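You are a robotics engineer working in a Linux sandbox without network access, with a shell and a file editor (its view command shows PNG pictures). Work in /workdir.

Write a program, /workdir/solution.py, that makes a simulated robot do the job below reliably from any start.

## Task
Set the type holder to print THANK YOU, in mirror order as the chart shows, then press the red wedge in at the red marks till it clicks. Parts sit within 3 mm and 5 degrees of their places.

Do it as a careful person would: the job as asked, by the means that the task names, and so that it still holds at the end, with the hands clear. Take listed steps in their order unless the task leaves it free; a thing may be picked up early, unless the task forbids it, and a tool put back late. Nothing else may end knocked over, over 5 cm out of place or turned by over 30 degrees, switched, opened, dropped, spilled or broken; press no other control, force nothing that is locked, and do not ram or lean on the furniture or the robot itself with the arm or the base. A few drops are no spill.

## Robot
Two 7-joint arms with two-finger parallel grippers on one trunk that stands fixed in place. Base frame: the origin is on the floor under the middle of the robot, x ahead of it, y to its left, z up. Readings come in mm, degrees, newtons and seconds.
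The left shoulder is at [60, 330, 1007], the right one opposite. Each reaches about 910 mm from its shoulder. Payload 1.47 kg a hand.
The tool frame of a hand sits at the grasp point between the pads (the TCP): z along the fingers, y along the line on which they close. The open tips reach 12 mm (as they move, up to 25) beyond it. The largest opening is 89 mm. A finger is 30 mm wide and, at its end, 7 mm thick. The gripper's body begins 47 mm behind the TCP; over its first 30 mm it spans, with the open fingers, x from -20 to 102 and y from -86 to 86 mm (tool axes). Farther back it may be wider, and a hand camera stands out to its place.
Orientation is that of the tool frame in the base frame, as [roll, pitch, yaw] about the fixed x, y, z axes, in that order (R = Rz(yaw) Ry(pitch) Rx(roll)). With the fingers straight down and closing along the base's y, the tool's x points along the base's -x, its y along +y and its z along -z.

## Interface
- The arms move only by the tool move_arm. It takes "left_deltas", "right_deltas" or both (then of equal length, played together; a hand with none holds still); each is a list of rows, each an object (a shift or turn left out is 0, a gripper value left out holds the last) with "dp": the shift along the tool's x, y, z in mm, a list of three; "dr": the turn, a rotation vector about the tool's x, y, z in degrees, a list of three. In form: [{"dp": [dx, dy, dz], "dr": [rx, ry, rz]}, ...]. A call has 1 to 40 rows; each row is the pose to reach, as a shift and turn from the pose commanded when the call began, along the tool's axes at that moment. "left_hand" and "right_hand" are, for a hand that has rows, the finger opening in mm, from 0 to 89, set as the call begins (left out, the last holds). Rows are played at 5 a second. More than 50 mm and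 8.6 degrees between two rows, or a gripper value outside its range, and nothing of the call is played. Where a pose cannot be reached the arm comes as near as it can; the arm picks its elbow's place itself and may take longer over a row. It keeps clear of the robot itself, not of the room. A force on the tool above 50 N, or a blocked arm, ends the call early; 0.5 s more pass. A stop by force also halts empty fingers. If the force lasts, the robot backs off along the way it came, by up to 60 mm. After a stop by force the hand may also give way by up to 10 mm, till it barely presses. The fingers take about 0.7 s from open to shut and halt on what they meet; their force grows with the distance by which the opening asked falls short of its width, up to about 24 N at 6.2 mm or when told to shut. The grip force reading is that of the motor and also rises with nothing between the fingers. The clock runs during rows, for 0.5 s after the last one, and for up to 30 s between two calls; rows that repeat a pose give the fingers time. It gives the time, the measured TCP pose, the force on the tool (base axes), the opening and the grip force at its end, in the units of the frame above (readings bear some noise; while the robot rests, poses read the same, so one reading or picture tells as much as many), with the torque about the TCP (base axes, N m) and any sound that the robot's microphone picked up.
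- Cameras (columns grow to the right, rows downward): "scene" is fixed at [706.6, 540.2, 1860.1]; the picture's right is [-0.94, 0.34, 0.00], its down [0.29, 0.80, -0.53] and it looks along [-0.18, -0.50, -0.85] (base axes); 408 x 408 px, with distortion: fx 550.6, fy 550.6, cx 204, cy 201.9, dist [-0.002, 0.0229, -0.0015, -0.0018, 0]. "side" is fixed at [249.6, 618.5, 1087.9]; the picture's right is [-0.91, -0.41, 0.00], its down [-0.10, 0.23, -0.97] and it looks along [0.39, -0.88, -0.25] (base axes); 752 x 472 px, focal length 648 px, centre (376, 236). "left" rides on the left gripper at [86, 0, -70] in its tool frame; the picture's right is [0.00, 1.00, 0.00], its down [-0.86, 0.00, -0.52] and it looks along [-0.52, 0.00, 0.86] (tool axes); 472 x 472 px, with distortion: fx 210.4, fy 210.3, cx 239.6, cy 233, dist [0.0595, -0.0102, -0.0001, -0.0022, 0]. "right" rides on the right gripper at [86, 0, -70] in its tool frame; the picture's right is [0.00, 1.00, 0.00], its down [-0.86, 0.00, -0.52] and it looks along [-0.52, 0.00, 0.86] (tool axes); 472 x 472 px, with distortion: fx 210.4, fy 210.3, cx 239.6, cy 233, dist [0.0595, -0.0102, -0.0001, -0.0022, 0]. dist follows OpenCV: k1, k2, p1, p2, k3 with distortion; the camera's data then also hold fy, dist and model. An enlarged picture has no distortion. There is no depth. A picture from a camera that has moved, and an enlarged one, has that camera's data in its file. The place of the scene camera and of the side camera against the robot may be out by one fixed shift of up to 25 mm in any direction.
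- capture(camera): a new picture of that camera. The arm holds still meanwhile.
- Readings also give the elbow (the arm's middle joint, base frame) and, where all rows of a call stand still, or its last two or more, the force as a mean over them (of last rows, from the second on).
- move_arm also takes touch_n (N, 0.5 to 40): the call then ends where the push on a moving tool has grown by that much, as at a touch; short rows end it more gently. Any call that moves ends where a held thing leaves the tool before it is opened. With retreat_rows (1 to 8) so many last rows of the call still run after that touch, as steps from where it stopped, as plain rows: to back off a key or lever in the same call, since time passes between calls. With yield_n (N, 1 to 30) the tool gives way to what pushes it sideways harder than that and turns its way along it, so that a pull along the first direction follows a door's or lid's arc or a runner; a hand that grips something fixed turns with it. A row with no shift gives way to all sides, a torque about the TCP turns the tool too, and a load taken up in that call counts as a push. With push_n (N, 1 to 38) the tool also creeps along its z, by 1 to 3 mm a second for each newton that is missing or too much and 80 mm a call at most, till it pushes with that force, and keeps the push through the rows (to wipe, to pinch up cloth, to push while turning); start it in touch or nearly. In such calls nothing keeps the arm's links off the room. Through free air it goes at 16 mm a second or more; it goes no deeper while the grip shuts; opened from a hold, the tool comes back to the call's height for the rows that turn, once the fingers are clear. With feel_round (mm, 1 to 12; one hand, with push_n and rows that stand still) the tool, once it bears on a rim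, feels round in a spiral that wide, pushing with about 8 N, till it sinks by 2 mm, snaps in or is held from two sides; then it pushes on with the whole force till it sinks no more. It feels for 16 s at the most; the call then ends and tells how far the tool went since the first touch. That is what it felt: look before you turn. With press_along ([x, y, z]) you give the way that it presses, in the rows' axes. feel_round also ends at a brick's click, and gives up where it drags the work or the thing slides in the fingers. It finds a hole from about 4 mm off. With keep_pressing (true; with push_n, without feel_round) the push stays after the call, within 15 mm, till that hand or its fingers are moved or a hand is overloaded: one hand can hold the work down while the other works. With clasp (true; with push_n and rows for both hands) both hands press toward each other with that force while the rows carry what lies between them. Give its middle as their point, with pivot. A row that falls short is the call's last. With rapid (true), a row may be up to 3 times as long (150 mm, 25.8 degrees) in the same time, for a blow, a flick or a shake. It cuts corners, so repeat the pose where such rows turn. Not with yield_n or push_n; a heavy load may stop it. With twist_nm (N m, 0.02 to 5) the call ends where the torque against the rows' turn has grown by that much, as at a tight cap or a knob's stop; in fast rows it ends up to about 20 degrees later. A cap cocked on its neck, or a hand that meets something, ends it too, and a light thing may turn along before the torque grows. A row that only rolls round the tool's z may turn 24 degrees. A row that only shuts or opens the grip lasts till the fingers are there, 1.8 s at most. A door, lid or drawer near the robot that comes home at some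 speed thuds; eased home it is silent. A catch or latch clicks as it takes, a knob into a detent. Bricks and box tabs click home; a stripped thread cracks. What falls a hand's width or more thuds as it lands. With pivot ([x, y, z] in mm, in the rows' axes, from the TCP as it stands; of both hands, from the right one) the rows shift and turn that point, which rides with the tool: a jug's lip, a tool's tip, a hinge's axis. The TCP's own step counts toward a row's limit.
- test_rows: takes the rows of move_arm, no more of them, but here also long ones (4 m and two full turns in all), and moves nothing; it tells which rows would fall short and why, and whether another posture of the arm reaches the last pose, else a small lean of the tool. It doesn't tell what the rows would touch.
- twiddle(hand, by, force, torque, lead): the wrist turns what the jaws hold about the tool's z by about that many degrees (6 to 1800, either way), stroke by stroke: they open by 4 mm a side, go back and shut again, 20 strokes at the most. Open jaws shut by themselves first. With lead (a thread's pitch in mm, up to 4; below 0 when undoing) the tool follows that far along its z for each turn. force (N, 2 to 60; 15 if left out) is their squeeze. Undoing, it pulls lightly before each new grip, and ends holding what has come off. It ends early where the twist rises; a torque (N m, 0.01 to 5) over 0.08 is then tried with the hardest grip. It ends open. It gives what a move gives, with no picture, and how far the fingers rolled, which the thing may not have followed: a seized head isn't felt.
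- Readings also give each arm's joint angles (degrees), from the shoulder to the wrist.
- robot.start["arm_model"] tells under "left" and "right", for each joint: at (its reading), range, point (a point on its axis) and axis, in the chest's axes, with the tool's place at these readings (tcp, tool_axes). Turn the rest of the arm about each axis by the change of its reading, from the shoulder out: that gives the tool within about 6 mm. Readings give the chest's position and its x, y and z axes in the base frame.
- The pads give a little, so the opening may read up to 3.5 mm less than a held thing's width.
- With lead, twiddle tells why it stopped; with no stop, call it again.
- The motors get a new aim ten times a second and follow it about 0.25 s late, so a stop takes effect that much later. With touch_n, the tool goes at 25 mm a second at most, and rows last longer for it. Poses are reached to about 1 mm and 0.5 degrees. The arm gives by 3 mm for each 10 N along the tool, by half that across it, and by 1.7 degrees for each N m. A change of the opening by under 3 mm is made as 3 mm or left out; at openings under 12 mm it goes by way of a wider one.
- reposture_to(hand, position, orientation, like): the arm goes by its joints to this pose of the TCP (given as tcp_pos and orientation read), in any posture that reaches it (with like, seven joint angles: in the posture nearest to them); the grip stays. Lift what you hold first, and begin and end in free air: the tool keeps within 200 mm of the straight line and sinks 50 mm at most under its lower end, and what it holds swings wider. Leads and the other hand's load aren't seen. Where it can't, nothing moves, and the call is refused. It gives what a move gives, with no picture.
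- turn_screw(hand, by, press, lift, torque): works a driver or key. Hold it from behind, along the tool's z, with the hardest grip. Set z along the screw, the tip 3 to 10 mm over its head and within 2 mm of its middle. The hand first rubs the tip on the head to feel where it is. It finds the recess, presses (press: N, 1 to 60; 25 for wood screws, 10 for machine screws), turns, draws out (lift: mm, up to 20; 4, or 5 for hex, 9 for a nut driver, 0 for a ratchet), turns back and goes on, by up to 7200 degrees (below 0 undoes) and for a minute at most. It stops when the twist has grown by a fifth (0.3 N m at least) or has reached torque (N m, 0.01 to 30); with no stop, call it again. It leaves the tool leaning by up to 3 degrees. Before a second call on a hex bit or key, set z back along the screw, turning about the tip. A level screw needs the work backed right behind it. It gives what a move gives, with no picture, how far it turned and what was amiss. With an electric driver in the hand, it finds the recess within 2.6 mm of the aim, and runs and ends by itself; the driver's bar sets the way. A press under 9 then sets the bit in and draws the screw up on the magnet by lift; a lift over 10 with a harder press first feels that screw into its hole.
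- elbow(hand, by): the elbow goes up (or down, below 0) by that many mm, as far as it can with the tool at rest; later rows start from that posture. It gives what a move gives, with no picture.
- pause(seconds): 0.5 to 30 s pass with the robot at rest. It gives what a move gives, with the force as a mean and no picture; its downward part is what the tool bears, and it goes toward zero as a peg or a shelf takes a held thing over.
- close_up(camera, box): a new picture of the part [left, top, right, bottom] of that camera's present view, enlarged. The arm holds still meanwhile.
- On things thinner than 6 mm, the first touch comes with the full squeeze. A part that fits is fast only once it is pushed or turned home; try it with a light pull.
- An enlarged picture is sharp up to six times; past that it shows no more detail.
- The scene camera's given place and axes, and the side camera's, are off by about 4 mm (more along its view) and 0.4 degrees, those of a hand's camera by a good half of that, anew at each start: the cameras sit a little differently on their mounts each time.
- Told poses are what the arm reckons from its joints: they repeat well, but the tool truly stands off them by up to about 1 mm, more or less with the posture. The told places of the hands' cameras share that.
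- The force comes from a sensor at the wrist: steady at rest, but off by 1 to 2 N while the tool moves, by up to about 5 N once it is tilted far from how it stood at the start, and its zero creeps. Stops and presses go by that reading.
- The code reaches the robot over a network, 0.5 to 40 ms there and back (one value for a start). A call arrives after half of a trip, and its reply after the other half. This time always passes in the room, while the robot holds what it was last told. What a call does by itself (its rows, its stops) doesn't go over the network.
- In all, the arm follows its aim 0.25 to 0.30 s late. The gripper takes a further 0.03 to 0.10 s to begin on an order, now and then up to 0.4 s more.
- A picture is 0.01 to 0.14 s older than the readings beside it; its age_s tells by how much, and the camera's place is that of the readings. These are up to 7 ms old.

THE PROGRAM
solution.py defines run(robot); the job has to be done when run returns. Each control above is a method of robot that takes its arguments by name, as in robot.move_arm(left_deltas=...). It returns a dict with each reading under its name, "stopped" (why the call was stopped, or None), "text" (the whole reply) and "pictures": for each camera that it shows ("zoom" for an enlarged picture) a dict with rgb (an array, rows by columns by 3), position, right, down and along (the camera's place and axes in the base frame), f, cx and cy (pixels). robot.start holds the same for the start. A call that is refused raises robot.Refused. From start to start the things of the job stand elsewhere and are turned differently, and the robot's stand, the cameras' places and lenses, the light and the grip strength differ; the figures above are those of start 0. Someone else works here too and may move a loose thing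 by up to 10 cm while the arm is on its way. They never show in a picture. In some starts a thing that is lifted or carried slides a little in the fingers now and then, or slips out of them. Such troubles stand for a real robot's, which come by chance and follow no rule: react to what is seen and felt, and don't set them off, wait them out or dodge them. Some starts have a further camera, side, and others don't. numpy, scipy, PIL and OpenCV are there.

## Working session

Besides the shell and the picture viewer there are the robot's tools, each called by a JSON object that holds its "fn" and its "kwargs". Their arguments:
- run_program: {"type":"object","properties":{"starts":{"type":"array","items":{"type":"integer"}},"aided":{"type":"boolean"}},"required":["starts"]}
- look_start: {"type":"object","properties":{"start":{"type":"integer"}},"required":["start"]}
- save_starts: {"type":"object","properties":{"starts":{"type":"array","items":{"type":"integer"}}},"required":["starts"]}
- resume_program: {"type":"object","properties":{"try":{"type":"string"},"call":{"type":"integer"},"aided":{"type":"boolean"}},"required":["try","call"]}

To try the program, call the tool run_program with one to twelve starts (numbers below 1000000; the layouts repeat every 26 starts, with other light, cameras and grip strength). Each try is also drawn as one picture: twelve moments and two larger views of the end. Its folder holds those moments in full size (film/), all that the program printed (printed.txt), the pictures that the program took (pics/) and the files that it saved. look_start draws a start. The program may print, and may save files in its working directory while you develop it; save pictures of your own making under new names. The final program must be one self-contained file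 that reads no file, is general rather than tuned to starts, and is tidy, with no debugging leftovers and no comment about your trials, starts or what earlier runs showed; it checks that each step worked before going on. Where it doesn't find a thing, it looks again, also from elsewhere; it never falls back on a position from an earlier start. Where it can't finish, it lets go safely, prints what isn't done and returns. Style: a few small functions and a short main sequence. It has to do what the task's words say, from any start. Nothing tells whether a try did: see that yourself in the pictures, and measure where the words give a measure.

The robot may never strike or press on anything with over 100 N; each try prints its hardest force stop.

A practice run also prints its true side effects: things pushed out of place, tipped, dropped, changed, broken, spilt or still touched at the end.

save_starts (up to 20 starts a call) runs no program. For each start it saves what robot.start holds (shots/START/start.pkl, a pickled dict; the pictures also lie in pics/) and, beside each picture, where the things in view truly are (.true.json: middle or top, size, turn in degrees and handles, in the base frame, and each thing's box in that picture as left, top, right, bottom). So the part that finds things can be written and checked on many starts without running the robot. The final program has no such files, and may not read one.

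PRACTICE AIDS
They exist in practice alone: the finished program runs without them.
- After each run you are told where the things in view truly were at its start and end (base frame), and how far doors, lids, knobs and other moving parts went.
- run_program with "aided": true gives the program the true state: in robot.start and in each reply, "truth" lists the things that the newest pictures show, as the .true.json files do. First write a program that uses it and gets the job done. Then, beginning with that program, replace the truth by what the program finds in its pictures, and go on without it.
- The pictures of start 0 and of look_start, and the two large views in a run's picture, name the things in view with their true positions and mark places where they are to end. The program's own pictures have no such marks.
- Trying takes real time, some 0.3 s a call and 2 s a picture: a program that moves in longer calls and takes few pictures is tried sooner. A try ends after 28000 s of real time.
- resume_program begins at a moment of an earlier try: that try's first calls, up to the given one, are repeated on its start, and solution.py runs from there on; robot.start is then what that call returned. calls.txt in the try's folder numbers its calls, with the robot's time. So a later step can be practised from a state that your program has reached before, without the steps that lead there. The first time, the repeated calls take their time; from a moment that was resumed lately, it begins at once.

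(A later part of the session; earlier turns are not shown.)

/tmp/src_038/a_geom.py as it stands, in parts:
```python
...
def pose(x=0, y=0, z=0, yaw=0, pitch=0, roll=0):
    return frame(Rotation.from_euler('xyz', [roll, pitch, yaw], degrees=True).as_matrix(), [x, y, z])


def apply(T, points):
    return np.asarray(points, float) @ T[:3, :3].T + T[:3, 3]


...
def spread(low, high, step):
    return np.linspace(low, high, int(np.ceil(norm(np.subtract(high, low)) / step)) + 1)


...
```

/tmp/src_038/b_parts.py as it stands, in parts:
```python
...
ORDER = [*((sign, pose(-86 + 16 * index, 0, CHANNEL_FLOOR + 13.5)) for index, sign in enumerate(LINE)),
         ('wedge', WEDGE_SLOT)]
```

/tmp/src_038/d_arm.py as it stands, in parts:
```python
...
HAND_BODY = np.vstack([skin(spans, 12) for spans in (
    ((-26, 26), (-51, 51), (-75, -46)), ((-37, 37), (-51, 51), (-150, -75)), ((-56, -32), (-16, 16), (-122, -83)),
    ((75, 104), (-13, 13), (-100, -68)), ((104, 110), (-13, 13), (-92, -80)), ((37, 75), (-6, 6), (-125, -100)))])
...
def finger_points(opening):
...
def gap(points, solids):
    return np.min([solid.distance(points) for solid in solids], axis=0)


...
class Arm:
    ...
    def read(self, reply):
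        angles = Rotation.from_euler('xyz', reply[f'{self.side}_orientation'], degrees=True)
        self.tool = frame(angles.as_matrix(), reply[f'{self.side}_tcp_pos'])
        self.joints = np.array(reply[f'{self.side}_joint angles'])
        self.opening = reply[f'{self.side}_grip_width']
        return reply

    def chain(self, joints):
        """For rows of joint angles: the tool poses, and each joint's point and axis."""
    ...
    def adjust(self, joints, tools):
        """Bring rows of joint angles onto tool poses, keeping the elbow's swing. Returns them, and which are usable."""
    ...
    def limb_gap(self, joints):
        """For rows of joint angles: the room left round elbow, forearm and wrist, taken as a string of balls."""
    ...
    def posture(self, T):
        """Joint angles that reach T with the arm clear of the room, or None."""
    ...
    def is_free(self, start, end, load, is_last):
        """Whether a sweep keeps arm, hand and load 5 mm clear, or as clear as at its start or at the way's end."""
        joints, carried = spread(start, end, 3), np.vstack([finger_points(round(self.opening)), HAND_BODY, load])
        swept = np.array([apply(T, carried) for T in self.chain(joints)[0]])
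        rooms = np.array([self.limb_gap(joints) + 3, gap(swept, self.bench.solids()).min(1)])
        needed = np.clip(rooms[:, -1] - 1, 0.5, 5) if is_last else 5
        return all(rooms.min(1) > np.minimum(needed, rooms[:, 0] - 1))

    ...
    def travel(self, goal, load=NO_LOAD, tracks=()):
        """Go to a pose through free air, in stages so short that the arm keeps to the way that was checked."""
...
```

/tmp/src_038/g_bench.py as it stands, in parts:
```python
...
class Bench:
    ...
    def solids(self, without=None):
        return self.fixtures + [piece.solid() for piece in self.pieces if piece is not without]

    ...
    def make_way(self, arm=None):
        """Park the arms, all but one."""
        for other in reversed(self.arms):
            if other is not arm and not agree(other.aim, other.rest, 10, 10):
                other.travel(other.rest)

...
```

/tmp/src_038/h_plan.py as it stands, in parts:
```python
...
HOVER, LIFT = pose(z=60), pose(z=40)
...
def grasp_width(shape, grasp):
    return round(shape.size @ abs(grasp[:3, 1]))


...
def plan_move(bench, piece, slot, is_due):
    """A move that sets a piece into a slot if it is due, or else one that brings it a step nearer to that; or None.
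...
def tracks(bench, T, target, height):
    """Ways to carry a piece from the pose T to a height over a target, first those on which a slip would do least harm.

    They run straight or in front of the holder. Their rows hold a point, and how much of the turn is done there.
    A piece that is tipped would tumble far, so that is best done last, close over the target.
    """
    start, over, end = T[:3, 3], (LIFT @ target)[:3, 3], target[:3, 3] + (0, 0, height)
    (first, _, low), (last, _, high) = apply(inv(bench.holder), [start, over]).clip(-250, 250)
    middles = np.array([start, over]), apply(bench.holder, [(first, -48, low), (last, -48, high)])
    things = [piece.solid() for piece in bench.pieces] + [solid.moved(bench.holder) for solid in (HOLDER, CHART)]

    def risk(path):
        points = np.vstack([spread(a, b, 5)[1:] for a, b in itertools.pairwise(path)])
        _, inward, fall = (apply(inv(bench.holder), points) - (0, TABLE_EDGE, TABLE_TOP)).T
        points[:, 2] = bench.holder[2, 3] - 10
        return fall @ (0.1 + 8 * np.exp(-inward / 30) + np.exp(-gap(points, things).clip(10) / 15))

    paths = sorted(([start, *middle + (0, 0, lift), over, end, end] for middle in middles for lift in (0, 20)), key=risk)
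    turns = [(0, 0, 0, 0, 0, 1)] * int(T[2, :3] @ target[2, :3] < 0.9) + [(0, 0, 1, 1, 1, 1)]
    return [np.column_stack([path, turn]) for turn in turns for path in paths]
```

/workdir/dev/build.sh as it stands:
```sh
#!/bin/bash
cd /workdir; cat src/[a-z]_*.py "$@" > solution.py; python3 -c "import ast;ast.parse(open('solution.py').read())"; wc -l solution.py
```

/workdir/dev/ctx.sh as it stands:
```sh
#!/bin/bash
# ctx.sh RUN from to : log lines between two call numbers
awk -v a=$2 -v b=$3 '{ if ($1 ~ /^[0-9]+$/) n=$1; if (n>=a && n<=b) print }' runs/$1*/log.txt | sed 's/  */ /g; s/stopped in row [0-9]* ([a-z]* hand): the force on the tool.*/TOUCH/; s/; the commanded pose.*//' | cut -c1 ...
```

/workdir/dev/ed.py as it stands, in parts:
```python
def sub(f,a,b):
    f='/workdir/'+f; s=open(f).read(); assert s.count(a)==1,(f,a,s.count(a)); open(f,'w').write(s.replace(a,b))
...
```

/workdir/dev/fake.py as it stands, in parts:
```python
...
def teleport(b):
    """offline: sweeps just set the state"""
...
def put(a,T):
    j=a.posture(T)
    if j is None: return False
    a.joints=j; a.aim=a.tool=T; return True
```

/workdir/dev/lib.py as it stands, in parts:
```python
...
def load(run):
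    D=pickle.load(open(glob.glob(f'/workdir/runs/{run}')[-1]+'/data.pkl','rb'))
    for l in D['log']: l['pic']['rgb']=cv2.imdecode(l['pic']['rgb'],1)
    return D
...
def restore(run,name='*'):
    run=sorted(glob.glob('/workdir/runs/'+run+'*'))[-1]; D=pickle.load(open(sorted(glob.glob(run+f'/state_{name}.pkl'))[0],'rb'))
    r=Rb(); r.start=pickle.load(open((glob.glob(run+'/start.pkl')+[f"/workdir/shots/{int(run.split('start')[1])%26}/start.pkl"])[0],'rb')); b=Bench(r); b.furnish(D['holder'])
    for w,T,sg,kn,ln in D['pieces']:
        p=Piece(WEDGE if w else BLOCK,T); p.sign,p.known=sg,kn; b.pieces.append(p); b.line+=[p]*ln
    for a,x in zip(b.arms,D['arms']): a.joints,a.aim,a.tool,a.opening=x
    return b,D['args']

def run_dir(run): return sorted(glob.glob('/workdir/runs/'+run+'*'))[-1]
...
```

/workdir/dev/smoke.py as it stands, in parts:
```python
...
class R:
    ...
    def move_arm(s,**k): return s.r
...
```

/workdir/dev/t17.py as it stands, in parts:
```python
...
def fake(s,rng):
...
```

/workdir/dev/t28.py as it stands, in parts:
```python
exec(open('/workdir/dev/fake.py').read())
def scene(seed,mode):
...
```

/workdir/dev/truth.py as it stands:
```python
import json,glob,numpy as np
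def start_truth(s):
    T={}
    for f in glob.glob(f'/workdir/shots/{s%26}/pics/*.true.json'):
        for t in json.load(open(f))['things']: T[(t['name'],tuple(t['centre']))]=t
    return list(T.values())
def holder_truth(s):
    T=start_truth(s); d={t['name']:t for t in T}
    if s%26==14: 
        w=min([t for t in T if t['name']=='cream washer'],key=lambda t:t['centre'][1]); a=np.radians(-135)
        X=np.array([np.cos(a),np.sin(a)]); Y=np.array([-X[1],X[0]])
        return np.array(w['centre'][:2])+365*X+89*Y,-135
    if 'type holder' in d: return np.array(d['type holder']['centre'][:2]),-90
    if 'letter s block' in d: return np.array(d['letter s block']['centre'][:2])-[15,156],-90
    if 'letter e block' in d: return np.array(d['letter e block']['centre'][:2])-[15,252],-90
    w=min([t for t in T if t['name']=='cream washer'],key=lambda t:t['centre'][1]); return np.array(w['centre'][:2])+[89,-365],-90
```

```bash
cd /workdir && cat dev/fake.py dev/lib.py; bash dev/ctx.sh 039_start324 310 322; ls runs/039_start331 | head -20
```

```text
exec(open('/workdir/dev/lib.py').read())
src=open('/workdir/dev/t17.py').read(); exec(src[src.index('from multi'):src.index('def one')])
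def teleport(b):
    """offline: sweeps just set the state"""
    def sweep(self,joints,T=None,halvings=0):
        self.trail.append((self.joints,joints)); self.joints=np.array(joints); self.aim=self.tool=self.chain(joints[None])[0][0]
    Arm.sweep=sweep
    def grip(self,o): self.opening=o
    Arm.grip=grip; Arm.calibrate=lambda self:True
    for a in b.arms: a.trail=[]; a.calibrated=True
    b.make_way()
def put(a,T):
    j=a.posture(T)
    if j is None: return False
    a.joints=j; a.aim=a.tool=T; return True
import sys,time,glob,pickle,json; sys.path.insert(0,'/workdir/dev')
from truth import *
exec(''.join(open(f).read() for f in sorted(glob.glob('/workdir/src/[a-z]_*.py'))))
np.set_printoptions(precision=2,suppress=True,linewidth=170)
def load(run):
    D=pickle.load(open(glob.glob(f'/workdir/runs/{run}')[-1]+'/data.pkl','rb'))
    for l in D['log']: l['pic']['rgb']=cv2.imdecode(l['pic']['rgb'],1)
    return D
def view_of(l):
    v=View(l['pic'],np.eye(4) if l['tool'] is None else l['tool']@l['lens']@inv(l['tool'])); v.rgb=l['pic']['rgb']; return v
def draw(v,pts,col=(0,255,0),im=None,r=1):
    im=v.rgb.copy() if im is None else im
    for u in v.pixels(pts):
        if abs(u).max()<5000: cv2.circle(im,tuple(np.round(u*16).astype(int).tolist()),int(r*16),col,-1,cv2.LINE_AA,4)
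    return im
def label(im,t,y=14,s=0.45):
    cv2.putText(im,str(t),(2,y),0,s,(0,0,0),3); cv2.putText(im,str(t),(2,y),0,s,(255,255,255),1); return im
def sheet(ims,cols,size=None,out='/workdir/v/a.png',texts=None):
    if size: ims=[cv2.resize(i,(size,size*i.shape[0]//i.shape[1]),interpolation=cv2.INTER_AREA) for i in ims]
    if texts: ims=[label(i.copy(),t,12,0.38) for i,t in zip(ims,texts)]
    ims=list(ims)
    while len(ims)%cols: ims.append(ims[0]*0)
    cv2.imwrite(out,np.vstack([np.hstack(ims[i:i+cols]) for i in range(0,len(ims),cols)])[...,::-1])
def true_holder(s):
    H,A=holder_truth(s) if s%26!=17 else (np.array([681,-105]),-90)
    if s%26==14: H=np.array([443,-520])
    return pose(*H,773,yaw=A)
STARTS=(58,85,117,144,160,197,224,252,283)
def true_pose(s,name,c):
    t=min([t for t in start_truth(s) if t['name']==name],key=lambda t:norm(np.subtract(t['centre'],c)))
    return t,pose(*t['centre'][:2],t['foot_top_z'][0]+13.5,yaw=t['yaw'])
def things(D):
    return {(t['name'],tuple(t['centre'])):t for l in D['log'] for t in (l['truth'] or []) if 'block' in t['name'] or 'wedge' in t['name']}
def true_pose(D,key):
    t=things(D)[key]
    return t,pose(*t['centre'][:2],t['foot_top_z'][0]+13.5,yaw=t['yaw'])

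class Rb: pass
def restore(run,name='*'):
    run=sorted(glob.glob('/workdir/runs/'+run+'*'))[-1]; D=pickle.load(open(sorted(glob.glob(run+f'/state_{name}.pkl'))[0],'rb'))
    r=Rb(); r.start=pickle.load(open((glob.glob(run+'/start.pkl')+[f"/workdir/shots/{int(run.split('start')[1])%26}/start.pkl"])[0],'rb')); b=Bench(r); b.furnish(D['holder'])
    for w,T,sg,kn,ln in D['pieces']:
        p=Piece(WEDGE if w else BLOCK,T); p.sign,p.known=sg,kn; b.pieces.append(p); b.line+=[p]*ln
    for a,x in zip(b.arms,D['arms']): a.joints,a.aim,a.tool,a.opening=x
    return b,D['args']

def run_dir(run): return sorted(glob.glob('/workdir/runs/'+run+'*'))[-1]
def zooms(run):
    run=run_dir(run)
    return dict(zip([int(l.split()[0]) for l in open(run+'/calls.txt') if 'close_up' in l],sorted(glob.glob(run+'/pics/*_zoom.png'),key=lambda f:int(f.split('/')[-1].split('_')[0]))))
def zoom(run,n):
    f=zooms(run)[n]; p=json.load(open(f[:-4]+'.json')); p['rgb']=cv2.imread(f)[...,::-1].copy(); return p
def rec_view(run,n):
    rec=pickle.load(open(run_dir(run)+'/rec.pkl','rb')); r=[r for r in rec if r[0]==n][-1]
    p=zoom(run,n); v=View(p); v.rgb=p['rgb']; v.axes,v.eye,v.focal,v.centre=r[-4:]; return v,r
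310 gl r [55.4 51.5 70.2] y-44.5 t0.1d e [ 0.5 -0.6 0.2] F [-0.5 -0. 0.1] w 24.8 
313 tr r [ 54.2 -18.8 196.1] y90.2 t0.2d [11 18 1 93 0 68 12] 
314 gl r [ 54.2 -18.7 196.1] y90.2 t0.2d e [-0.1 -0. 0.1] F [-0.2 -0. 0.2] w 60.0 
316 fit B 0.23 [ 65.2 -169.5 -19.6] y178.3 t0.0
317 fit B 0.16 [ -97.6 -165.7 -19.6] y-179.6 t0.0
318 fit B 0.74 [ 25. 43.1 -10.6] y-137.3 t0.0
 read K True
320 fit B 0.23 [ 65.2 -168.7 -19.6] y178.2 t0.0
320 PLAN K [ 25. 43.1 -10.6] y-137.3 t0.0 -> [180. 20. -10.6] y0.0 t0.0 right grasp [ 0. -6.9 21. ] [ 0. -0. -1.]
321 gl r [ 54.2 -18.7 196.1] y90.2 t0.2d e [-0.1 -0. 0.1] F [-0.2 0.2 0. ] w 24.8 
calls.txt
film
film.png
log.txt
pics
printed.txt
rec.pkl
solution.py
start.pkl
state_260_travel.pkl
state_260_work_on.pkl
state_402_work_on.pkl
sweeps.pkl
```

```bash
cd /workdir && cat dev/t17.py | head -50; cat dev/truth.py | head -30
```

```text
exec(open('/workdir/dev/lib.py').read())
from multiprocessing import Pool
class Rb: pass
def fake(s,rng):
    r=Rb(); r.start=pickle.load(open(f'/workdir/shots/{s}/start.pkl','rb')); b=Bench(r); H=true_holder(s); b.furnish(H); seen=set()
    for t in start_truth(s):
        n=t['name']
        if 'block' not in n and 'wedge' not in n: continue
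        n=n.replace('letter ','').replace(' block','').replace('red ',''); n=n.upper() if len(n)==1 else n
        if n in 'SRE': continue
        lo,hi=t['foot_top_z']; h=hi-lo
        if n=='wedge': R=pose(yaw=rng.uniform(0,360))@pose(pitch=90); z=lo+6
        elif t['tilt']==0: R=pose(yaw=t['yaw']); z=lo+13.5
        elif h<18: R=pose(yaw=rng.uniform(0,360))@pose(pitch=90); z=lo+7.8
        elif h<24: R=pose(yaw=rng.uniform(0,360))@pose(roll=90); z=lo+10.85
        else: R=pose(yaw=rng.uniform(0,360))@pose(pitch=90); z=lo+7.8
        p=Piece(WEDGE if n=='wedge' else BLOCK,pose(*t['centre'][:2],z)@R); p.sign=n; p.known=True; b.pieces.append(p)
    for n,x,y in (('S',-156,15),('R',-156,70),('E',-252,15)):
        p=Piece(BLOCK,H@pose(x,y,BOARD_TOP+13.5)); p.sign=n; b.pieces.append(p)
    return b
def one(s):
    b=fake(s,np.random.default_rng(s+SEED)); out=[]; t0=time.time()
    for sign,slot in [*zip(LINE,SLOTS),('wedge',WEDGE_SLOT)]:
        slot=b.holder@slot; P=[p for p in b.pieces if p.sign==sign and p not in b.line]
        if not P: out.append(sign+'?'); continue
        p=min(P,key=lambda p:norm(p.place-slot[:3,3])); txt=''
        for k in range(5):
            try: a,g,T=plan_move(b,p,slot)
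            except Trouble: txt+=' FAIL'; T=slot; p.pose=T; break
            ln=lambda T:int(round(np.degrees(np.arccos(np.clip(-(T@g)[2,2],-1,1)))))
            if T is not slot or ln(p.pose) or ln(T): txt+=f" {a.side[0]}{grasp_width(p.shape,g)}:{ln(p.pose)}/{ln(T)}"+('' if T is slot else f"@{apply(inv(b.holder),T[:3,3])[:2].round().astype(int).tolist()}{'' if T[2,2]>.9 else '_'}".replace(' ',''))
            p.pose=T
            if V: print(sign,txt,round(time.time()-t0,1),flush=True)
            if T is slot: break
        b.line.append(p)
        if txt: out.append(sign[:2]+txt)
    return f'{s} t{time.time()-t0:.0f} '+' | '.join(out)
SEED=int(sys.argv[1]); V=len(sys.argv)==3
if __name__=='__main__':
    for r in Pool(2).imap(one,[int(a) for a in sys.argv[2:]] or range(26)): print(r,flush=True)
import json,glob,numpy as np
def start_truth(s):
    T={}
    for f in glob.glob(f'/workdir/shots/{s%26}/pics/*.true.json'):
        for t in json.load(open(f))['things']: T[(t['name'],tuple(t['centre']))]=t
    return list(T.values())
def holder_truth(s):
    T=start_truth(s); d={t['name']:t for t in T}
    if s%26==14: 
        w=min([t for t in T if t['name']=='cream washer'],key=lambda t:t['centre'][1]); a=np.radians(-135)
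        X=np.array([np.cos(a),np.sin(a)]); Y=np.array([-X[1],X[0]])
        return np.array(w['centre'][:2])+365*X+89*Y,-135
    if 'type holder' in d: return np.array(d['type holder']['centre'][:2]),-90
    if 'letter s block' in d: return np.array(d['letter s block']['centre'][:2])-[15,156],-90
    if 'letter e block' in d: return np.array(d['letter e block']['centre'][:2])-[15,252],-90
    w=min([t for t in T if t['name']=='cream washer'],key=lambda t:t['centre'][1]); return np.array(w['centre'][:2])+[89,-365],-90
```

```bash
cd /workdir && cat > dev/t50.py <<'EOF'
# natural layouts: which way each carry takes, and how risky it is
exec(open('/workdir/dev/fake.py').read())
def why(a,goal,load,track):
    last=a.posture(goal); stages=[]
    marks = np.hstack([track[:, :3], a.joints + track[:, 3:] * (last - a.joints)])
    for p, q in itertools.pairwise(marks):
        count = np.ceil(max(norm((q - p)[:3]) / 90, abs(q - p)[3:].max() / 40))
        stages += list(np.linspace(p, q, int(count) + 1)[1:])
    places, seeds = np.split(np.array(stages), [3], axis=1)
    tools = a.chain(seeds)[0]; tools[:, :3, 3] = places - tools[:, :3, :3] @ load.mean(0)
    joints, usable = a.adjust(seeds, tools)
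    if not usable.all(): return 'I'
    P=[a.joints,*joints]
    for i,(p,q) in enumerate(itertools.pairwise(P)):
        if not a.is_free(p,q,load,q is P[-1]):
            J=spread(p,q,3); T=a.chain(J)[0]; S=a.bench.solids()
            r=[a.limb_gap(J).min()+3]+[min(gap(apply(t,x),S).min() for t in T) for x in (finger_points(round(a.opening)),HAND_BODY,load)]
            return 'LFBP'[int(np.argmin(r))]
    return '.'
def one(s):
    b=fake(s%26,np.random.default_rng(s)); teleport(b); H=inv(b.holder); out=[]; R=[]
    for sign,slot in ORDER:
        slot=b.holder@slot; P=[p for p in b.pieces if p.sign==sign and p not in b.line]
        if not P: continue
        p=min(P,key=lambda p:norm(p.place-slot[:3,3]))
        for k in range(4):
            plan=plan_move(b,p,slot,True)
            if not plan: out.append(f'{s} {sign} NOPLAN'); p.pose=slot; break
            a,g,T=plan
            b.make_way(a); a.opening=grasp_width(p.shape,g); b.pieces.remove(p); put(a,LIFT@p.pose@g)
            h=40 if T is slot else 20; W=tracks(b,LIFT@p.pose,T,h); ld=apply(inv(g),p.shape.points); goal=pose(z=h)@T@g
            w=''.join(why(a,goal,ld,t) for t in W); j0=a.joints.copy(); a.trail=[]
            try: a.travel(goal,ld,W)
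            except Trouble as e: out.append(f'{s} {sign} NOWAY')
            tools=np.vstack([a.chain(spread(x,y,1))[0] for x,y in a.trail]); c=apply(H,np.array([apply(t,ld.mean(0)) for t in tools]))
            ds=norm(np.diff(c,axis=0),axis=1); tip=p.pose[2,:3]@T[2,:3]<.9
            edge=(ds*(c[1:,2]+33)*np.exp(-(c[1:,1]+146).clip(0)/30)).sum()/1000
            R.append((tip,w.find('.'),len(W),edge,ds.sum(),len(a.trail)))
            if '.' not in w or V: out.append(f"{s} {sign[:2]} {a.side[0]} {'tip' if tip else '   '} {(H@p.pose)[:2,3].round().astype(int)}>{(H@T)[:2,3].round().astype(int)} {w} minY {c[:,1].min():.0f} maxZ {c[:,2].max():.0f} len {ds.sum():.0f} edge {edge:.1f} {j0.round().astype(int)} {a.joints.round().astype(int)}")
            p.pose=T; b.pieces.append(p)
            if T is slot: break
        b.line.append(p)
    return out,R
if __name__=='__main__':
    V=len(sys.argv)>3; A=[]
    for o,R in Pool(2).imap(one,range(int(sys.argv[1]),int(sys.argv[2]))):
        A+=R
        for l in o: print(re.sub(' +',' ',l) if (re:=__import__('re')) else l,flush=True)
    A=np.array(A,float)
    for tip in (0,1):
        B=A[A[:,0]==tip]; print('tip',tip,len(B),{int(k):(int((B[:,1]==k).sum()),round(B[B[:,1]==k,3].sum(),1),round(B[B[:,1]==k,5].mean(),1)) for k in np.unique(B[:,1])})
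EOF
export OMP_NUM_THREADS=1; time python3 dev/t50.py 0 14
```

```text
2 K l tip [-117 -105]>[160 20] IIIIIPIL minY -117 maxZ 142 len 842 edge 6.1 [26 61 0 51 17 99 28] [ 72 74 -40 61 112 13 -74]
2 we r tip [160 20]>[160 20] LLLLLLLL minY -91 maxZ 223 len 711 edge 3.7 [ 12 33 0 138 13 -47 -2] [ 15 28 0 114 -61 34 -70]
4 T l [-175 148]>[160 20] PPLL minY 20 maxZ 142 len 518 edge 0.0 [ 13 55 0 66 42 44 -81] [ 27 75 40 49 -57 34 24]
4 we r tip [160 20]>[160 20] LLLLLLLL minY -91 maxZ 223 len 711 edge 3.7 [ 12 33 0 138 14 -47 -2] [ 15 28 0 114 -61 35 -69]
8 we r tip [160 20]>[160 20] LLLLLLLL minY -91 maxZ 223 len 712 edge 3.7 [ 12 33 0 138 13 -47 -2] [ 15 28 0 114 -61 34 -69]
tip 0 221 {-1: (1, np.float64(0.0), np.float64(5.0)), 0: (189, np.float64(40.4), np.float64(3.6)), 1: (27, np.float64(14.9), np.float64(6.1)), 2: (2, np.float64(1.1), np.float64(10.5)), 3: (2, np.float64(3.5), np.float64(5.0))}
tip 1 32 {-1: (4, np.float64(17.3), np.float64(7.0)), 0: (12, np.float64(2.4), np.float64(8.4)), 4: (9, np.float64(4.1), np.float64(5.8)), 5: (5, np.float64(2.3), np.float64(8.0)), 6: (2, np.float64(1.7), np.float64(6.0))}
real	7m21.474s
user	14m28.760s
sys	0m0.703s
```

```bash
cd /workdir && cat > dev/t51.py <<'EOF'
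src=open('/workdir/dev/t50.py').read(); exec(src[:src.index('def one')])
b,args=restore('039_start331','260_travel'); a=b.arms[0]; H=inv(b.holder)
sw=pickle.load(open(run_dir('039_start331')+'/sweeps.pkl','rb'))
for s in sw:
    if 256<s[0]<262: print(s[0],np.round(s[2]),np.round(s[3]),np.round(s[4]),s[5],(H@a.chain(np.array([s[4]]))[0][0])[:3,3])
goal,ld=args[:2]; a.joints=np.array([s for s in sw if s[0]==257][0][2]); a.aim=a.tool=a.chain(a.joints[None])[0][0]; a.opening=22
g=inv(b.holder@pose(-6,0,43.5))@goal
W=tracks(b,a.aim@inv(g),b.holder@pose(-6,0,3.5),40); print(''.join(why(a,goal,ld,t) for t in W), a.posture(goal))
for w in W: print(apply(H,w[:,:3]).round().tolist())
EOF
python3 dev/t51.py
```

```text
257 [38. 41.  0. 88. -4. 31. 10.] [40. 35.  0. 98. -7. 27. 14.] [41. 35. -1. 98. -6. 27. 13.] 1.1999999999999886 [-207.63  -61.94   53.88]
258 [41. 35. -1. 98. -6. 27. 13.] [ 34.  30.   0. 104.   5.  32. -20.] [ 34.  30.   1. 104.   4.  32. -19.] 1.3999999999999773 [-136.49  -58.56   60.49]
259 [ 34.  30.   1. 104.   4.  32. -19.] [ 26.  26.   0. 107.  17.  38. -56.] [ 24.  26.   2. 108.  16.  38. -55.] 1.5 [-63.47 -53.01  65.76]
260 [ 24.  26.   2. 108.  16.  38. -55.] [ 16.  23.   0. 110.  28.  44. -93.] [ 16.  23.   0. 110.  28.  44. -93.] 1.6999999999999886 [ 10.81 -48.22  69.1 ]
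261 [ 16.  23.   0. 110.  28.  44. -93.] [ 19.  18.   0. 110.  19.  51. -54.] [ 21.  17.  -2. 110.  20.  51. -54.] 1.8000000000000114 [ -1.12 -73.35 112.02]
P... [ 14.77  31.09   0.    97.44  25.92  49.17 -91.86]
[[-218.0, -5.0, 30.0], [-218.0, -5.0, 30.0], [-6.0, -0.0, 44.0], [-6.0, -0.0, 44.0], [-6.0, -0.0, 44.0], [-6.0, -0.0, 44.0]]
[[-218.0, -5.0, 30.0], [-218.0, -48.0, 30.0], [-6.0, -48.0, 44.0], [-6.0, -0.0, 44.0], [-6.0, -0.0, 44.0], [-6.0, -0.0, 44.0]]
[[-218.0, -5.0, 30.0], [-218.0, -5.0, 50.0], [-6.0, -0.0, 64.0], [-6.0, -0.0, 44.0], [-6.0, -0.0, 44.0], [-6.0, -0.0, 44.0]]
[[-218.0, -5.0, 30.0], [-218.0, -48.0, 50.0], [-6.0, -48.0, 64.0], [-6.0, -0.0, 44.0], [-6.0, -0.0, 44.0], [-6.0, -0.0, 44.0]]
```

```bash
cd /workdir && export OMP_NUM_THREADS=1 && python3 - <<'EOF'
exec(open('/workdir/dev/ed.py').read())
sub('h_plan.py',"for lift in (0, 20)), key=risk)","for lift in (0, 20, 60)), key=risk)")
EOF
grep -n "for lift" src/h_plan.py; time python3 dev/t50.py 2 5
```

```text
148:    paths = sorted(([start, *middle + (0, 0, lift), over, end, end] for middle in middles for lift in (0, 20)), key=risk)
2 K l tip [-117 -105]>[160 20] IIIIIPIL minY -117 maxZ 142 len 842 edge 6.1 [26 61 0 51 17 99 28] [ 72 74 -40 61 112 13 -74]
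2 we r tip [160 20]>[160 20] LLLLLLLL minY -91 maxZ 223 len 711 edge 3.7 [ 12 33 0 138 13 -47 -2] [ 15 28 0 114 -61 34 -70]
4 T l [-175 148]>[160 20] PPLL minY 20 maxZ 142 len 518 edge 0.0 [ 13 55 0 66 42 44 -81] [ 27 75 40 49 -57 34 24]
4 we r tip [160 20]>[160 20] LLLLLLLL minY -91 maxZ 223 len 711 edge 3.7 [ 12 33 0 138 14 -47 -2] [ 15 28 0 114 -61 35 -69]
tip 0 50 {-1: (1, np.float64(0.0), np.float64(5.0)), 0: (40, np.float64(8.3), np.float64(3.6)), 1: (7, np.float64(4.4), np.float64(6.9)), 2: (2, np.float64(1.1), np.float64(10.5))}
tip 1 5 {-1: (3, np.float64(13.6), np.float64(7.0)), 5: (1, np.float64(0.1), np.float64(7.0)), 6: (1, np.float64(0.4), np.float64(6.0))}Traceback (most recent call last):
  File "<stdin>", line 2, in <module>
  File "<string>", line 2, in sub
FileNotFoundError: [Errno 2] No such file or directory: '/workdir/h_plan.py'

real	2m40.025s
user	3m49.698s
sys	0m0.254s
```

```bash
cd /workdir && export OMP_NUM_THREADS=1 && cat dev/ed.py && python3 - <<'EOF'
exec(open('/workdir/dev/ed.py').read())
sub('src/h_plan.py',"for lift in (0, 20)), key=risk)","for lift in (0, 20, 60)), key=risk)")
EOF
grep -n "for lift" src/h_plan.py; time python3 dev/t50.py 2 4
```

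```text
def sub(f,a,b):
    f='/workdir/'+f; s=open(f).read(); assert s.count(a)==1,(f,a,s.count(a)); open(f,'w').write(s.replace(a,b))
def between(f,a,b,new):
    f='/workdir/'+f; s=open(f).read(); i=s.index(a); j=s.index(b,i+1) if b else len(s); open(f,'w').write(s[:i]+new+s[j:])
148:    paths = sorted(([start, *middle + (0, 0, lift), over, end, end] for middle in middles for lift in (0, 20, 60)), key=risk)
2 K l tip [-117 -105]>[160 20] IIIIIIIPILIL minY -117 maxZ 142 len 842 edge 6.1 [26 61 0 51 17 99 28] [ 72 74 -40 61 112 13 -74]
2 we r tip [160 20]>[160 20] LLLLLLLLLLLL minY -91 maxZ 223 len 711 edge 3.7 [ 12 33 0 138 13 -47 -2] [ 15 28 0 114 -61 34 -70]
tip 0 32 {0: (28, np.float64(6.6), np.float64(3.8)), 1: (2, np.float64(0.6), np.float64(6.0)), 2: (2, np.float64(1.1), np.float64(10.5))}
tip 1 4 {-1: (2, np.float64(9.8), np.float64(7.0)), 7: (1, np.float64(0.1), np.float64(7.0)), 9: (1, np.float64(0.4), np.float64(6.0))}
real	1m12.778s
user	2m15.494s
sys	0m0.259s
```

```bash
cd /workdir && export OMP_NUM_THREADS=1 && cat > dev/t52.py <<'EOF'
exec(open('/workdir/dev/fake.py').read())
b=fake(2,np.random.default_rng(2)); teleport(b); a=b.arms[0]; H=inv(b.holder)
j0=np.array([12,33,0,138,13,-47,-2.]); j1=np.array([15,28,0,114,-61,34,-70.])
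for j in np.linspace(j0,j1,7):
    T,p,ax=a.chain(j[None]); print(j.round(),(H@T[0])[:3,3].round(),(H@T[0])[:3,2].round(2),a.limb_gap(j[None]).round(),apply(H,p[0,[3,5]]).round().tolist())
EOF
python3 dev/t52.py
```

```text
[ 12.  33.   0. 138.  13. -47.  -2.] [156.   2.  49.] [-0.01  0.83 -0.56] [57.] [[182.0, -372.0, 451.0], [155.0, -245.0, 125.0]]
[ 12.  32.   0. 134.   1. -34. -13.] [99.  6. 29.] [-0.15  0.72 -0.68] [58.] [[181.0, -375.0, 454.0], [147.0, -222.0, 140.0]]
[ 13.  31.   0. 130. -12. -20. -25.] [61. -2. 11.] [-0.21  0.59 -0.78] [59.] [[180.0, -379.0, 457.0], [139.0, -201.0, 157.0]]
[ 14.  30.   0. 126. -24.  -6. -36.] [ 48. -14.  -3.] [-0.16  0.47 -0.87] [61.] [[180.0, -382.0, 460.0], [131.0, -181.0, 177.0]]
[ 14.  30.   0. 122. -36.   7. -47.] [ 60. -20.  -9.] [-0.02  0.39 -0.92] [62.] [[179.0, -386.0, 462.0], [123.0, -162.0, 198.0]]
[ 14.  29.   0. 118. -49.  20. -59.] [ 93. -14.  -0.] [ 0.17  0.37 -0.91] [62.] [[178.0, -390.0, 465.0], [115.0, -145.0, 221.0]]
[ 15.  28.   0. 114. -61.  34. -70.] [138.   5.  29.] [ 0.4   0.41 -0.82] [63.] [[177.0, -393.0, 468.0], [107.0, -131.0, 246.0]]
```

```bash
cd /workdir && python3 - <<'EOF'
exec(open('/workdir/dev/ed.py').read())
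sub('src/h_plan.py',"for lift in (0, 20, 60)), key=risk)","for lift in (0, 20)), key=risk)")
import json,glob
f=sorted(glob.glob('shots/4/pics/*.true.json')); print(f)
d=json.load(open(f[-1])); print(d.keys()); 
for k,v in d.items():
    if k!='things': print(k,str(v)[:600])
print([t for t in d['things'] if 'holder' in t['name'] or 'block' in t['name']][:3])
print(sorted({t['name'] for g in glob.glob('shots/*/pics/*.true.json') for t in json.load(open(g))['things']}))
EOF
ls runs/039_start330/film; ls pics start0 start0/pics | head -40
```

```text
['shots/4/pics/000_left.true.json', 'shots/4/pics/000_right.true.json', 'shots/4/pics/000_scene.true.json', 'shots/4/pics/000_side.true.json']
dict_keys(['time_s', 'things'])
time_s 0.0
[{'name': 'flower block', 'centre': [523.0, -302.0, 753.0], 'size': [16.0, 22.0, 27.0], 'yaw': 12.0, 'tilt': 0, 'foot_top_z': [740.0, 767.0], 'box': [467, 264, 479, 281]}, {'name': 'letter u block', 'centre': [519.0, -206.0, 753.0], 'size': [16.0, 22.0, 27.0], 'yaw': 15.0, 'tilt': 0, 'foot_top_z': [740.0, 767.0], 'box': [441, 278, 453, 296]}, {'name': 'letter o block', 'centre': [694.0, -414.0, 753.0], 'size': [16.0, 22.0, 27.0], 'yaw': 160.0, 'tilt': 0, 'foot_top_z': [740.0, 767.0], 'box': [429, 234, 441, 248]}]
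['cream washer', 'flower block', 'heart block', 'letter a block', 'letter e block', 'letter h block', 'letter k block', 'letter n block', 'letter o block', 'letter r block', 'letter s block', 'letter t block', 'letter u block', 'letter y block', 'red wedge', 'spacer strip', 'type board', 'type chart', 'type holder', 'yellow page']
00_0s.png
01_36s.png
02_85s.png
03_139s.png
04_197s.png
05_271s.png
06_419s.png
07_576s.png
08_714s.png
09_835s.png
10_1039s.png
11_1201s.png
pics:

start0:
pics

start0/pics:
000_left.json
000_left.png
000_right.json
000_right.png
000_scene.json
000_scene.png
000_side.json
000_side.png
```

```bash
cd /workdir && tail -42 runs/039_start313/log.txt | sed 's/  */ /g' | cut -c1-120 | grep -v " gl " | head -40; cat > solution.py <<'EOF'
def run(robot):
    robot.move_arm(right_deltas=[{'dp': [-3*i, 0, 5*i]} for i in range(1, 8)] + [{'dp': [-21, 0, 35]}] * 2, right_hand=89)
EOF
```

```text
588 holds 0.64 n 107 d [-0.6 -0.1 0. ] [0. 0. 0.1]
589 tr r [ -54.4 -106. 64.1] y90.1 t25.1d [ 25 18 -1 125 -35 17 56] 
 read O True
591 holds 0.67 n 92 d [-1.3 -0.4 0. ] [0. 0. 1.2]
592 tr r [ -38.6 -106. 64.3] y90.1 t25.1d [ 23 17 -1 127 -35 15 54] 
 read Y True
594 holds 0.71 n 105 d [-0.7 -0.4 0. ] [ 0. 0. -0.3]
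595 tr r [ -22.2 -105.3 64. ] y90.2 t25.1d [ 21 16 -1 128 -34 14 52] 
 read heart True
597 holds 0.67 n 105 d [-0.6 -0.9 0. ] [ 0. 0. -0.3]
598 tr r [ -7. -105.4 64.5] y90.1 t25.1d [ 20 15 -1 130 -34 13 50] 
 read K True
600 holds 0.69 n 93 d [-1.2 -0.9 0. ] [0. 0. 0.4]
601 tr r [ 9.3 -106. 64.1] y90.1 t25.1d [ 18 14 -1 131 -33 12 47] 
 read N True
603 holds 0.63 n 105 d [-1. -0.5 0. ] [ 0. 0. -0.2]
604 tr r [ 24.8 -105.5 64.3] y90.2 t25.1d [ 16 14 -1 132 -32 11 44] 
 read A True
606 holds 0.75 n 105 d [-1.1 -1.1 0. ] [ 0. 0. -0.2]
607 tr r [ 40.9 -106.2 64.6] y90.2 t25.1d [ 13 13 -1 134 -31 10 42] 
 read H True
609 holds 0.67 n 92 d [-1.5 -1. 0. ] [ 0. 0. -0.4]
610 tr r [ 57.3 -105.6 65. ] y90.2 t24.7d [-10 14 21 133 -42 13 48] 
 read T True
612 holds 0.61 n 105 d [-1.4 -1. 0. ] [ 0. 0. -0.2]
613 tr r [ 74. -106. 64.8] y90.1 t25.2d [-12 13 20 134 -41 11 45] 
 read flower True
615 holds 0.82 n 106 d [-1.4 -1. 0. ] [ 0. 0. -0.3]
616 tr r [ 87.7 -105.2 62.9] y90.2 t24.8d [-32 16 38 133 -52 14 51] 
618 holds 0.51 n 64 d [ 0.1 -0.1 0. ] [ 0. 0. -1.4]
622 tr r [ 123.6 -292.1 253.9] y180.0 t0.1d [ 8 -28 1 134 0 75 -82] 
```

{"fn": "resume_program", "kwargs": {"try": "039_start313", "call": 612}}

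```text
start 313: the program ran to its end; ended at 891 s after 1 calls; force stops 0; side effects: none; picture: runs/040_start313/film.png
truly, at the start (base frame, mm): flower block middle [723.0, -408.0, 762.0], turned -177.0 degrees; letter u block middle [568.0, -42.0, 753.0], turned 12.0 degrees; letter o block middle [798.0, -428.0, 762.0], turned 168.0 degrees; letter y block middle [571.0, 55.0, 753.0], turned -87.0 degrees; heart block middle [730.0, -265.0, 762.0], turned -43.0 degrees; letter k block middle [728.0, -60.0, 762.0], turned 106.0 degrees; letter n block middle [630.0, -109.0, 762.0], turned 92.0 degrees; letter a block middle [629.0, -73.0, 762.0], turned 26.0 degrees; letter h block middle [593.0, -492.0, 753.0], turned -105.0 degrees; letter t block middle [583.0, -160.0, 753.0], turned 7.0 degrees; flower block middle [753.0, -361.0, 762.0], turned -141.0 degrees; red wedge middle [546.0, -300.0, 746.0], turned 146.0 degrees; cream washer middle [592.0, 210.0, 758.0], turned -90.0 degrees; type holder middle [681.0, -155.0, 761.0], turned -90.0 degrees; cream washer middle [592.0, 270.0, 758.0], turned -90.0 degrees; letter e block middle [696.0, 97.0, 762.0], turned -90.0 degrees
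truly, at the end (base frame, mm): flower block middle [681.0, -227.0, 776.0], turned 90.0 degrees; letter u block middle [681.0, -84.0, 776.0], turned -90.0 degrees; letter o block middle [681.0, -100.0, 776.0], turned -90.0 degrees; letter y block middle [681.0, -116.0, 776.0], turned -90.0 degrees; heart block middle [681.0, -132.0, 776.0], turned -90.0 degrees; letter k block middle [681.0, -148.0, 776.0], turned -90.0 degrees; letter n block middle [681.0, -164.0, 776.0], turned -90.0 degrees; letter a block middle [681.0, -179.0, 776.0], turned -90.0 degrees; letter h block middle [681.0, -195.0, 776.0], turned -90.0 degrees; letter t block middle [681.0, -211.0, 776.0], turned -90.0 degrees; flower block middle [682.0, -68.0, 776.0], turned 90.0 degrees; red wedge middle [681.0, -243.0, 775.0], turned 90.0 degrees; type holder middle [681.0, -155.0, 761.0], turned -90.0 degrees; type board middle [726.0, -155.0, 747.0], turned -90.0 degrees; type chart middle [801.0, -155.0, 790.0], turned -90.0 degrees; letter s block middle [696.0, 1.0, 762.0], turned -90.0 degrees
```

```bash
cd /workdir && python3 -c "
import cv2
im=cv2.imread('runs/040_start313/film.png'); print(im.shape)
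c=im[600:1000,760:1160][60:230,:]
cv2.imwrite('v/a.png',cv2.resize(c,None,fx=3.5,fy=3.5,interpolation=cv2.INTER_CUBIC))"
```

```text
(1000, 1280, 3)
```

View /workdir/v/a.png

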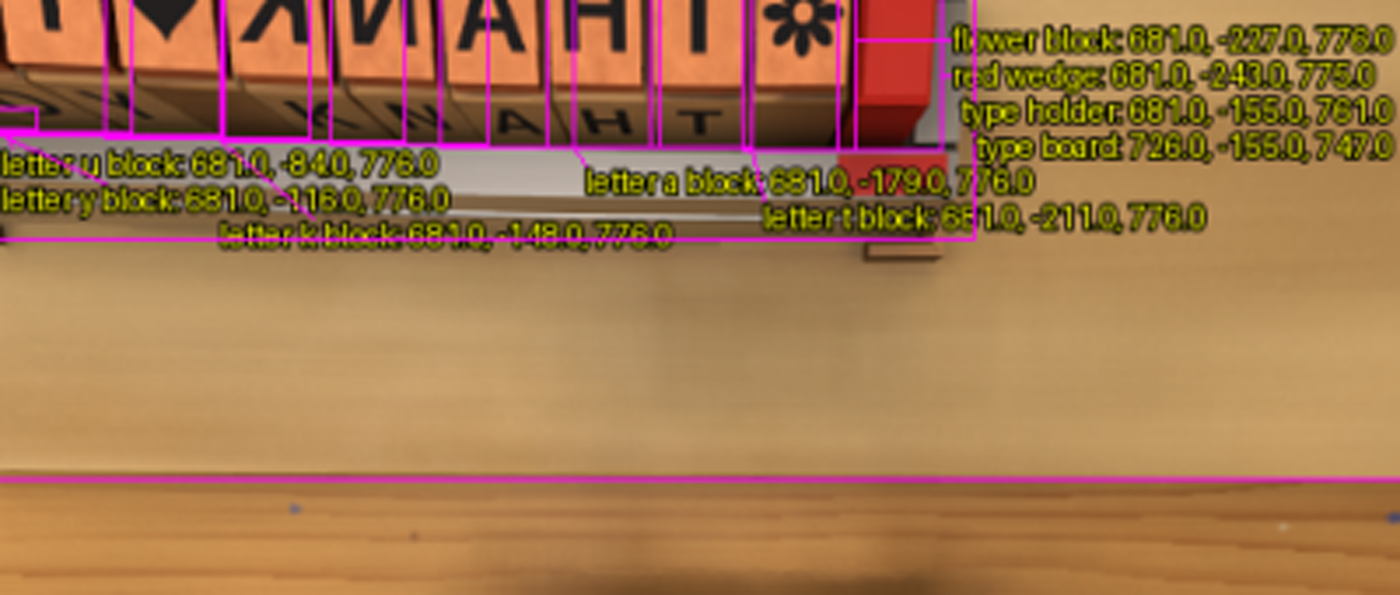

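```bash
cd /workdir && bash dev/build.sh && awk 'length>120{print FILENAME": "FNR": "length}' src/*.py; python3 - <<'EOF'
import ast,re,collections
s=open('/workdir/solution.py').read(); t=ast.parse(s)
names=collections.Counter(re.findall(r'[A-Za-z_]\w*',s))
for n in ast.walk(t):
    if isinstance(n,(ast.FunctionDef,ast.ClassDef)) and names[n.name]<2: print('unused',n.name)
    if isinstance(n,ast.Name) and isinstance(n.ctx,ast.Store) and names[n.id]<2: print('unused',n.id)
    if isinstance(n,ast.Attribute) and isinstance(n.ctx,ast.Store) and names[n.attr]<2: print('unused',n.attr)
F=[n for n in ast.walk(t) if isinstance(n,ast.FunctionDef)]
print(len(F),sorted([(n.end_lineno-n.lineno+1,n.name) for n in F])[-12:])
print([n.name for n in F if not ast.get_docstring(n) and n.end_lineno-n.lineno>3])
EOF
python3 -m pyflakes solution.py 2>&1 | head
```

```text
1285 solution.py
src/c_view.py: 73: 123
src/f_read.py: 19: 121
src/g_bench.py: 35: 122
src/g_bench.py: 79: 127
src/h_plan.py: 9: 124
src/h_plan.py: 102: 122
src/h_plan.py: 148: 121
138 [(17, 'read_block'), (17, 'study'), (19, 'sweep'), (20, 'fit_edges'), (20, 'pick_up'), (20, 'tracks'), (21, 'insert'), (21, 'move'), (21, 'route'), (22, 'work_on'), (24, 'fit_to_patch'), (27, 'moves')]
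['finger_points', 'glide_freely', 'pick_up', 'put_down', 'run', '__init__', '__init__', 'read', 'placed', 'refined', '__init__', 'takes', 'leaves', 'risk']
python3.13: No module named pyflakes
```

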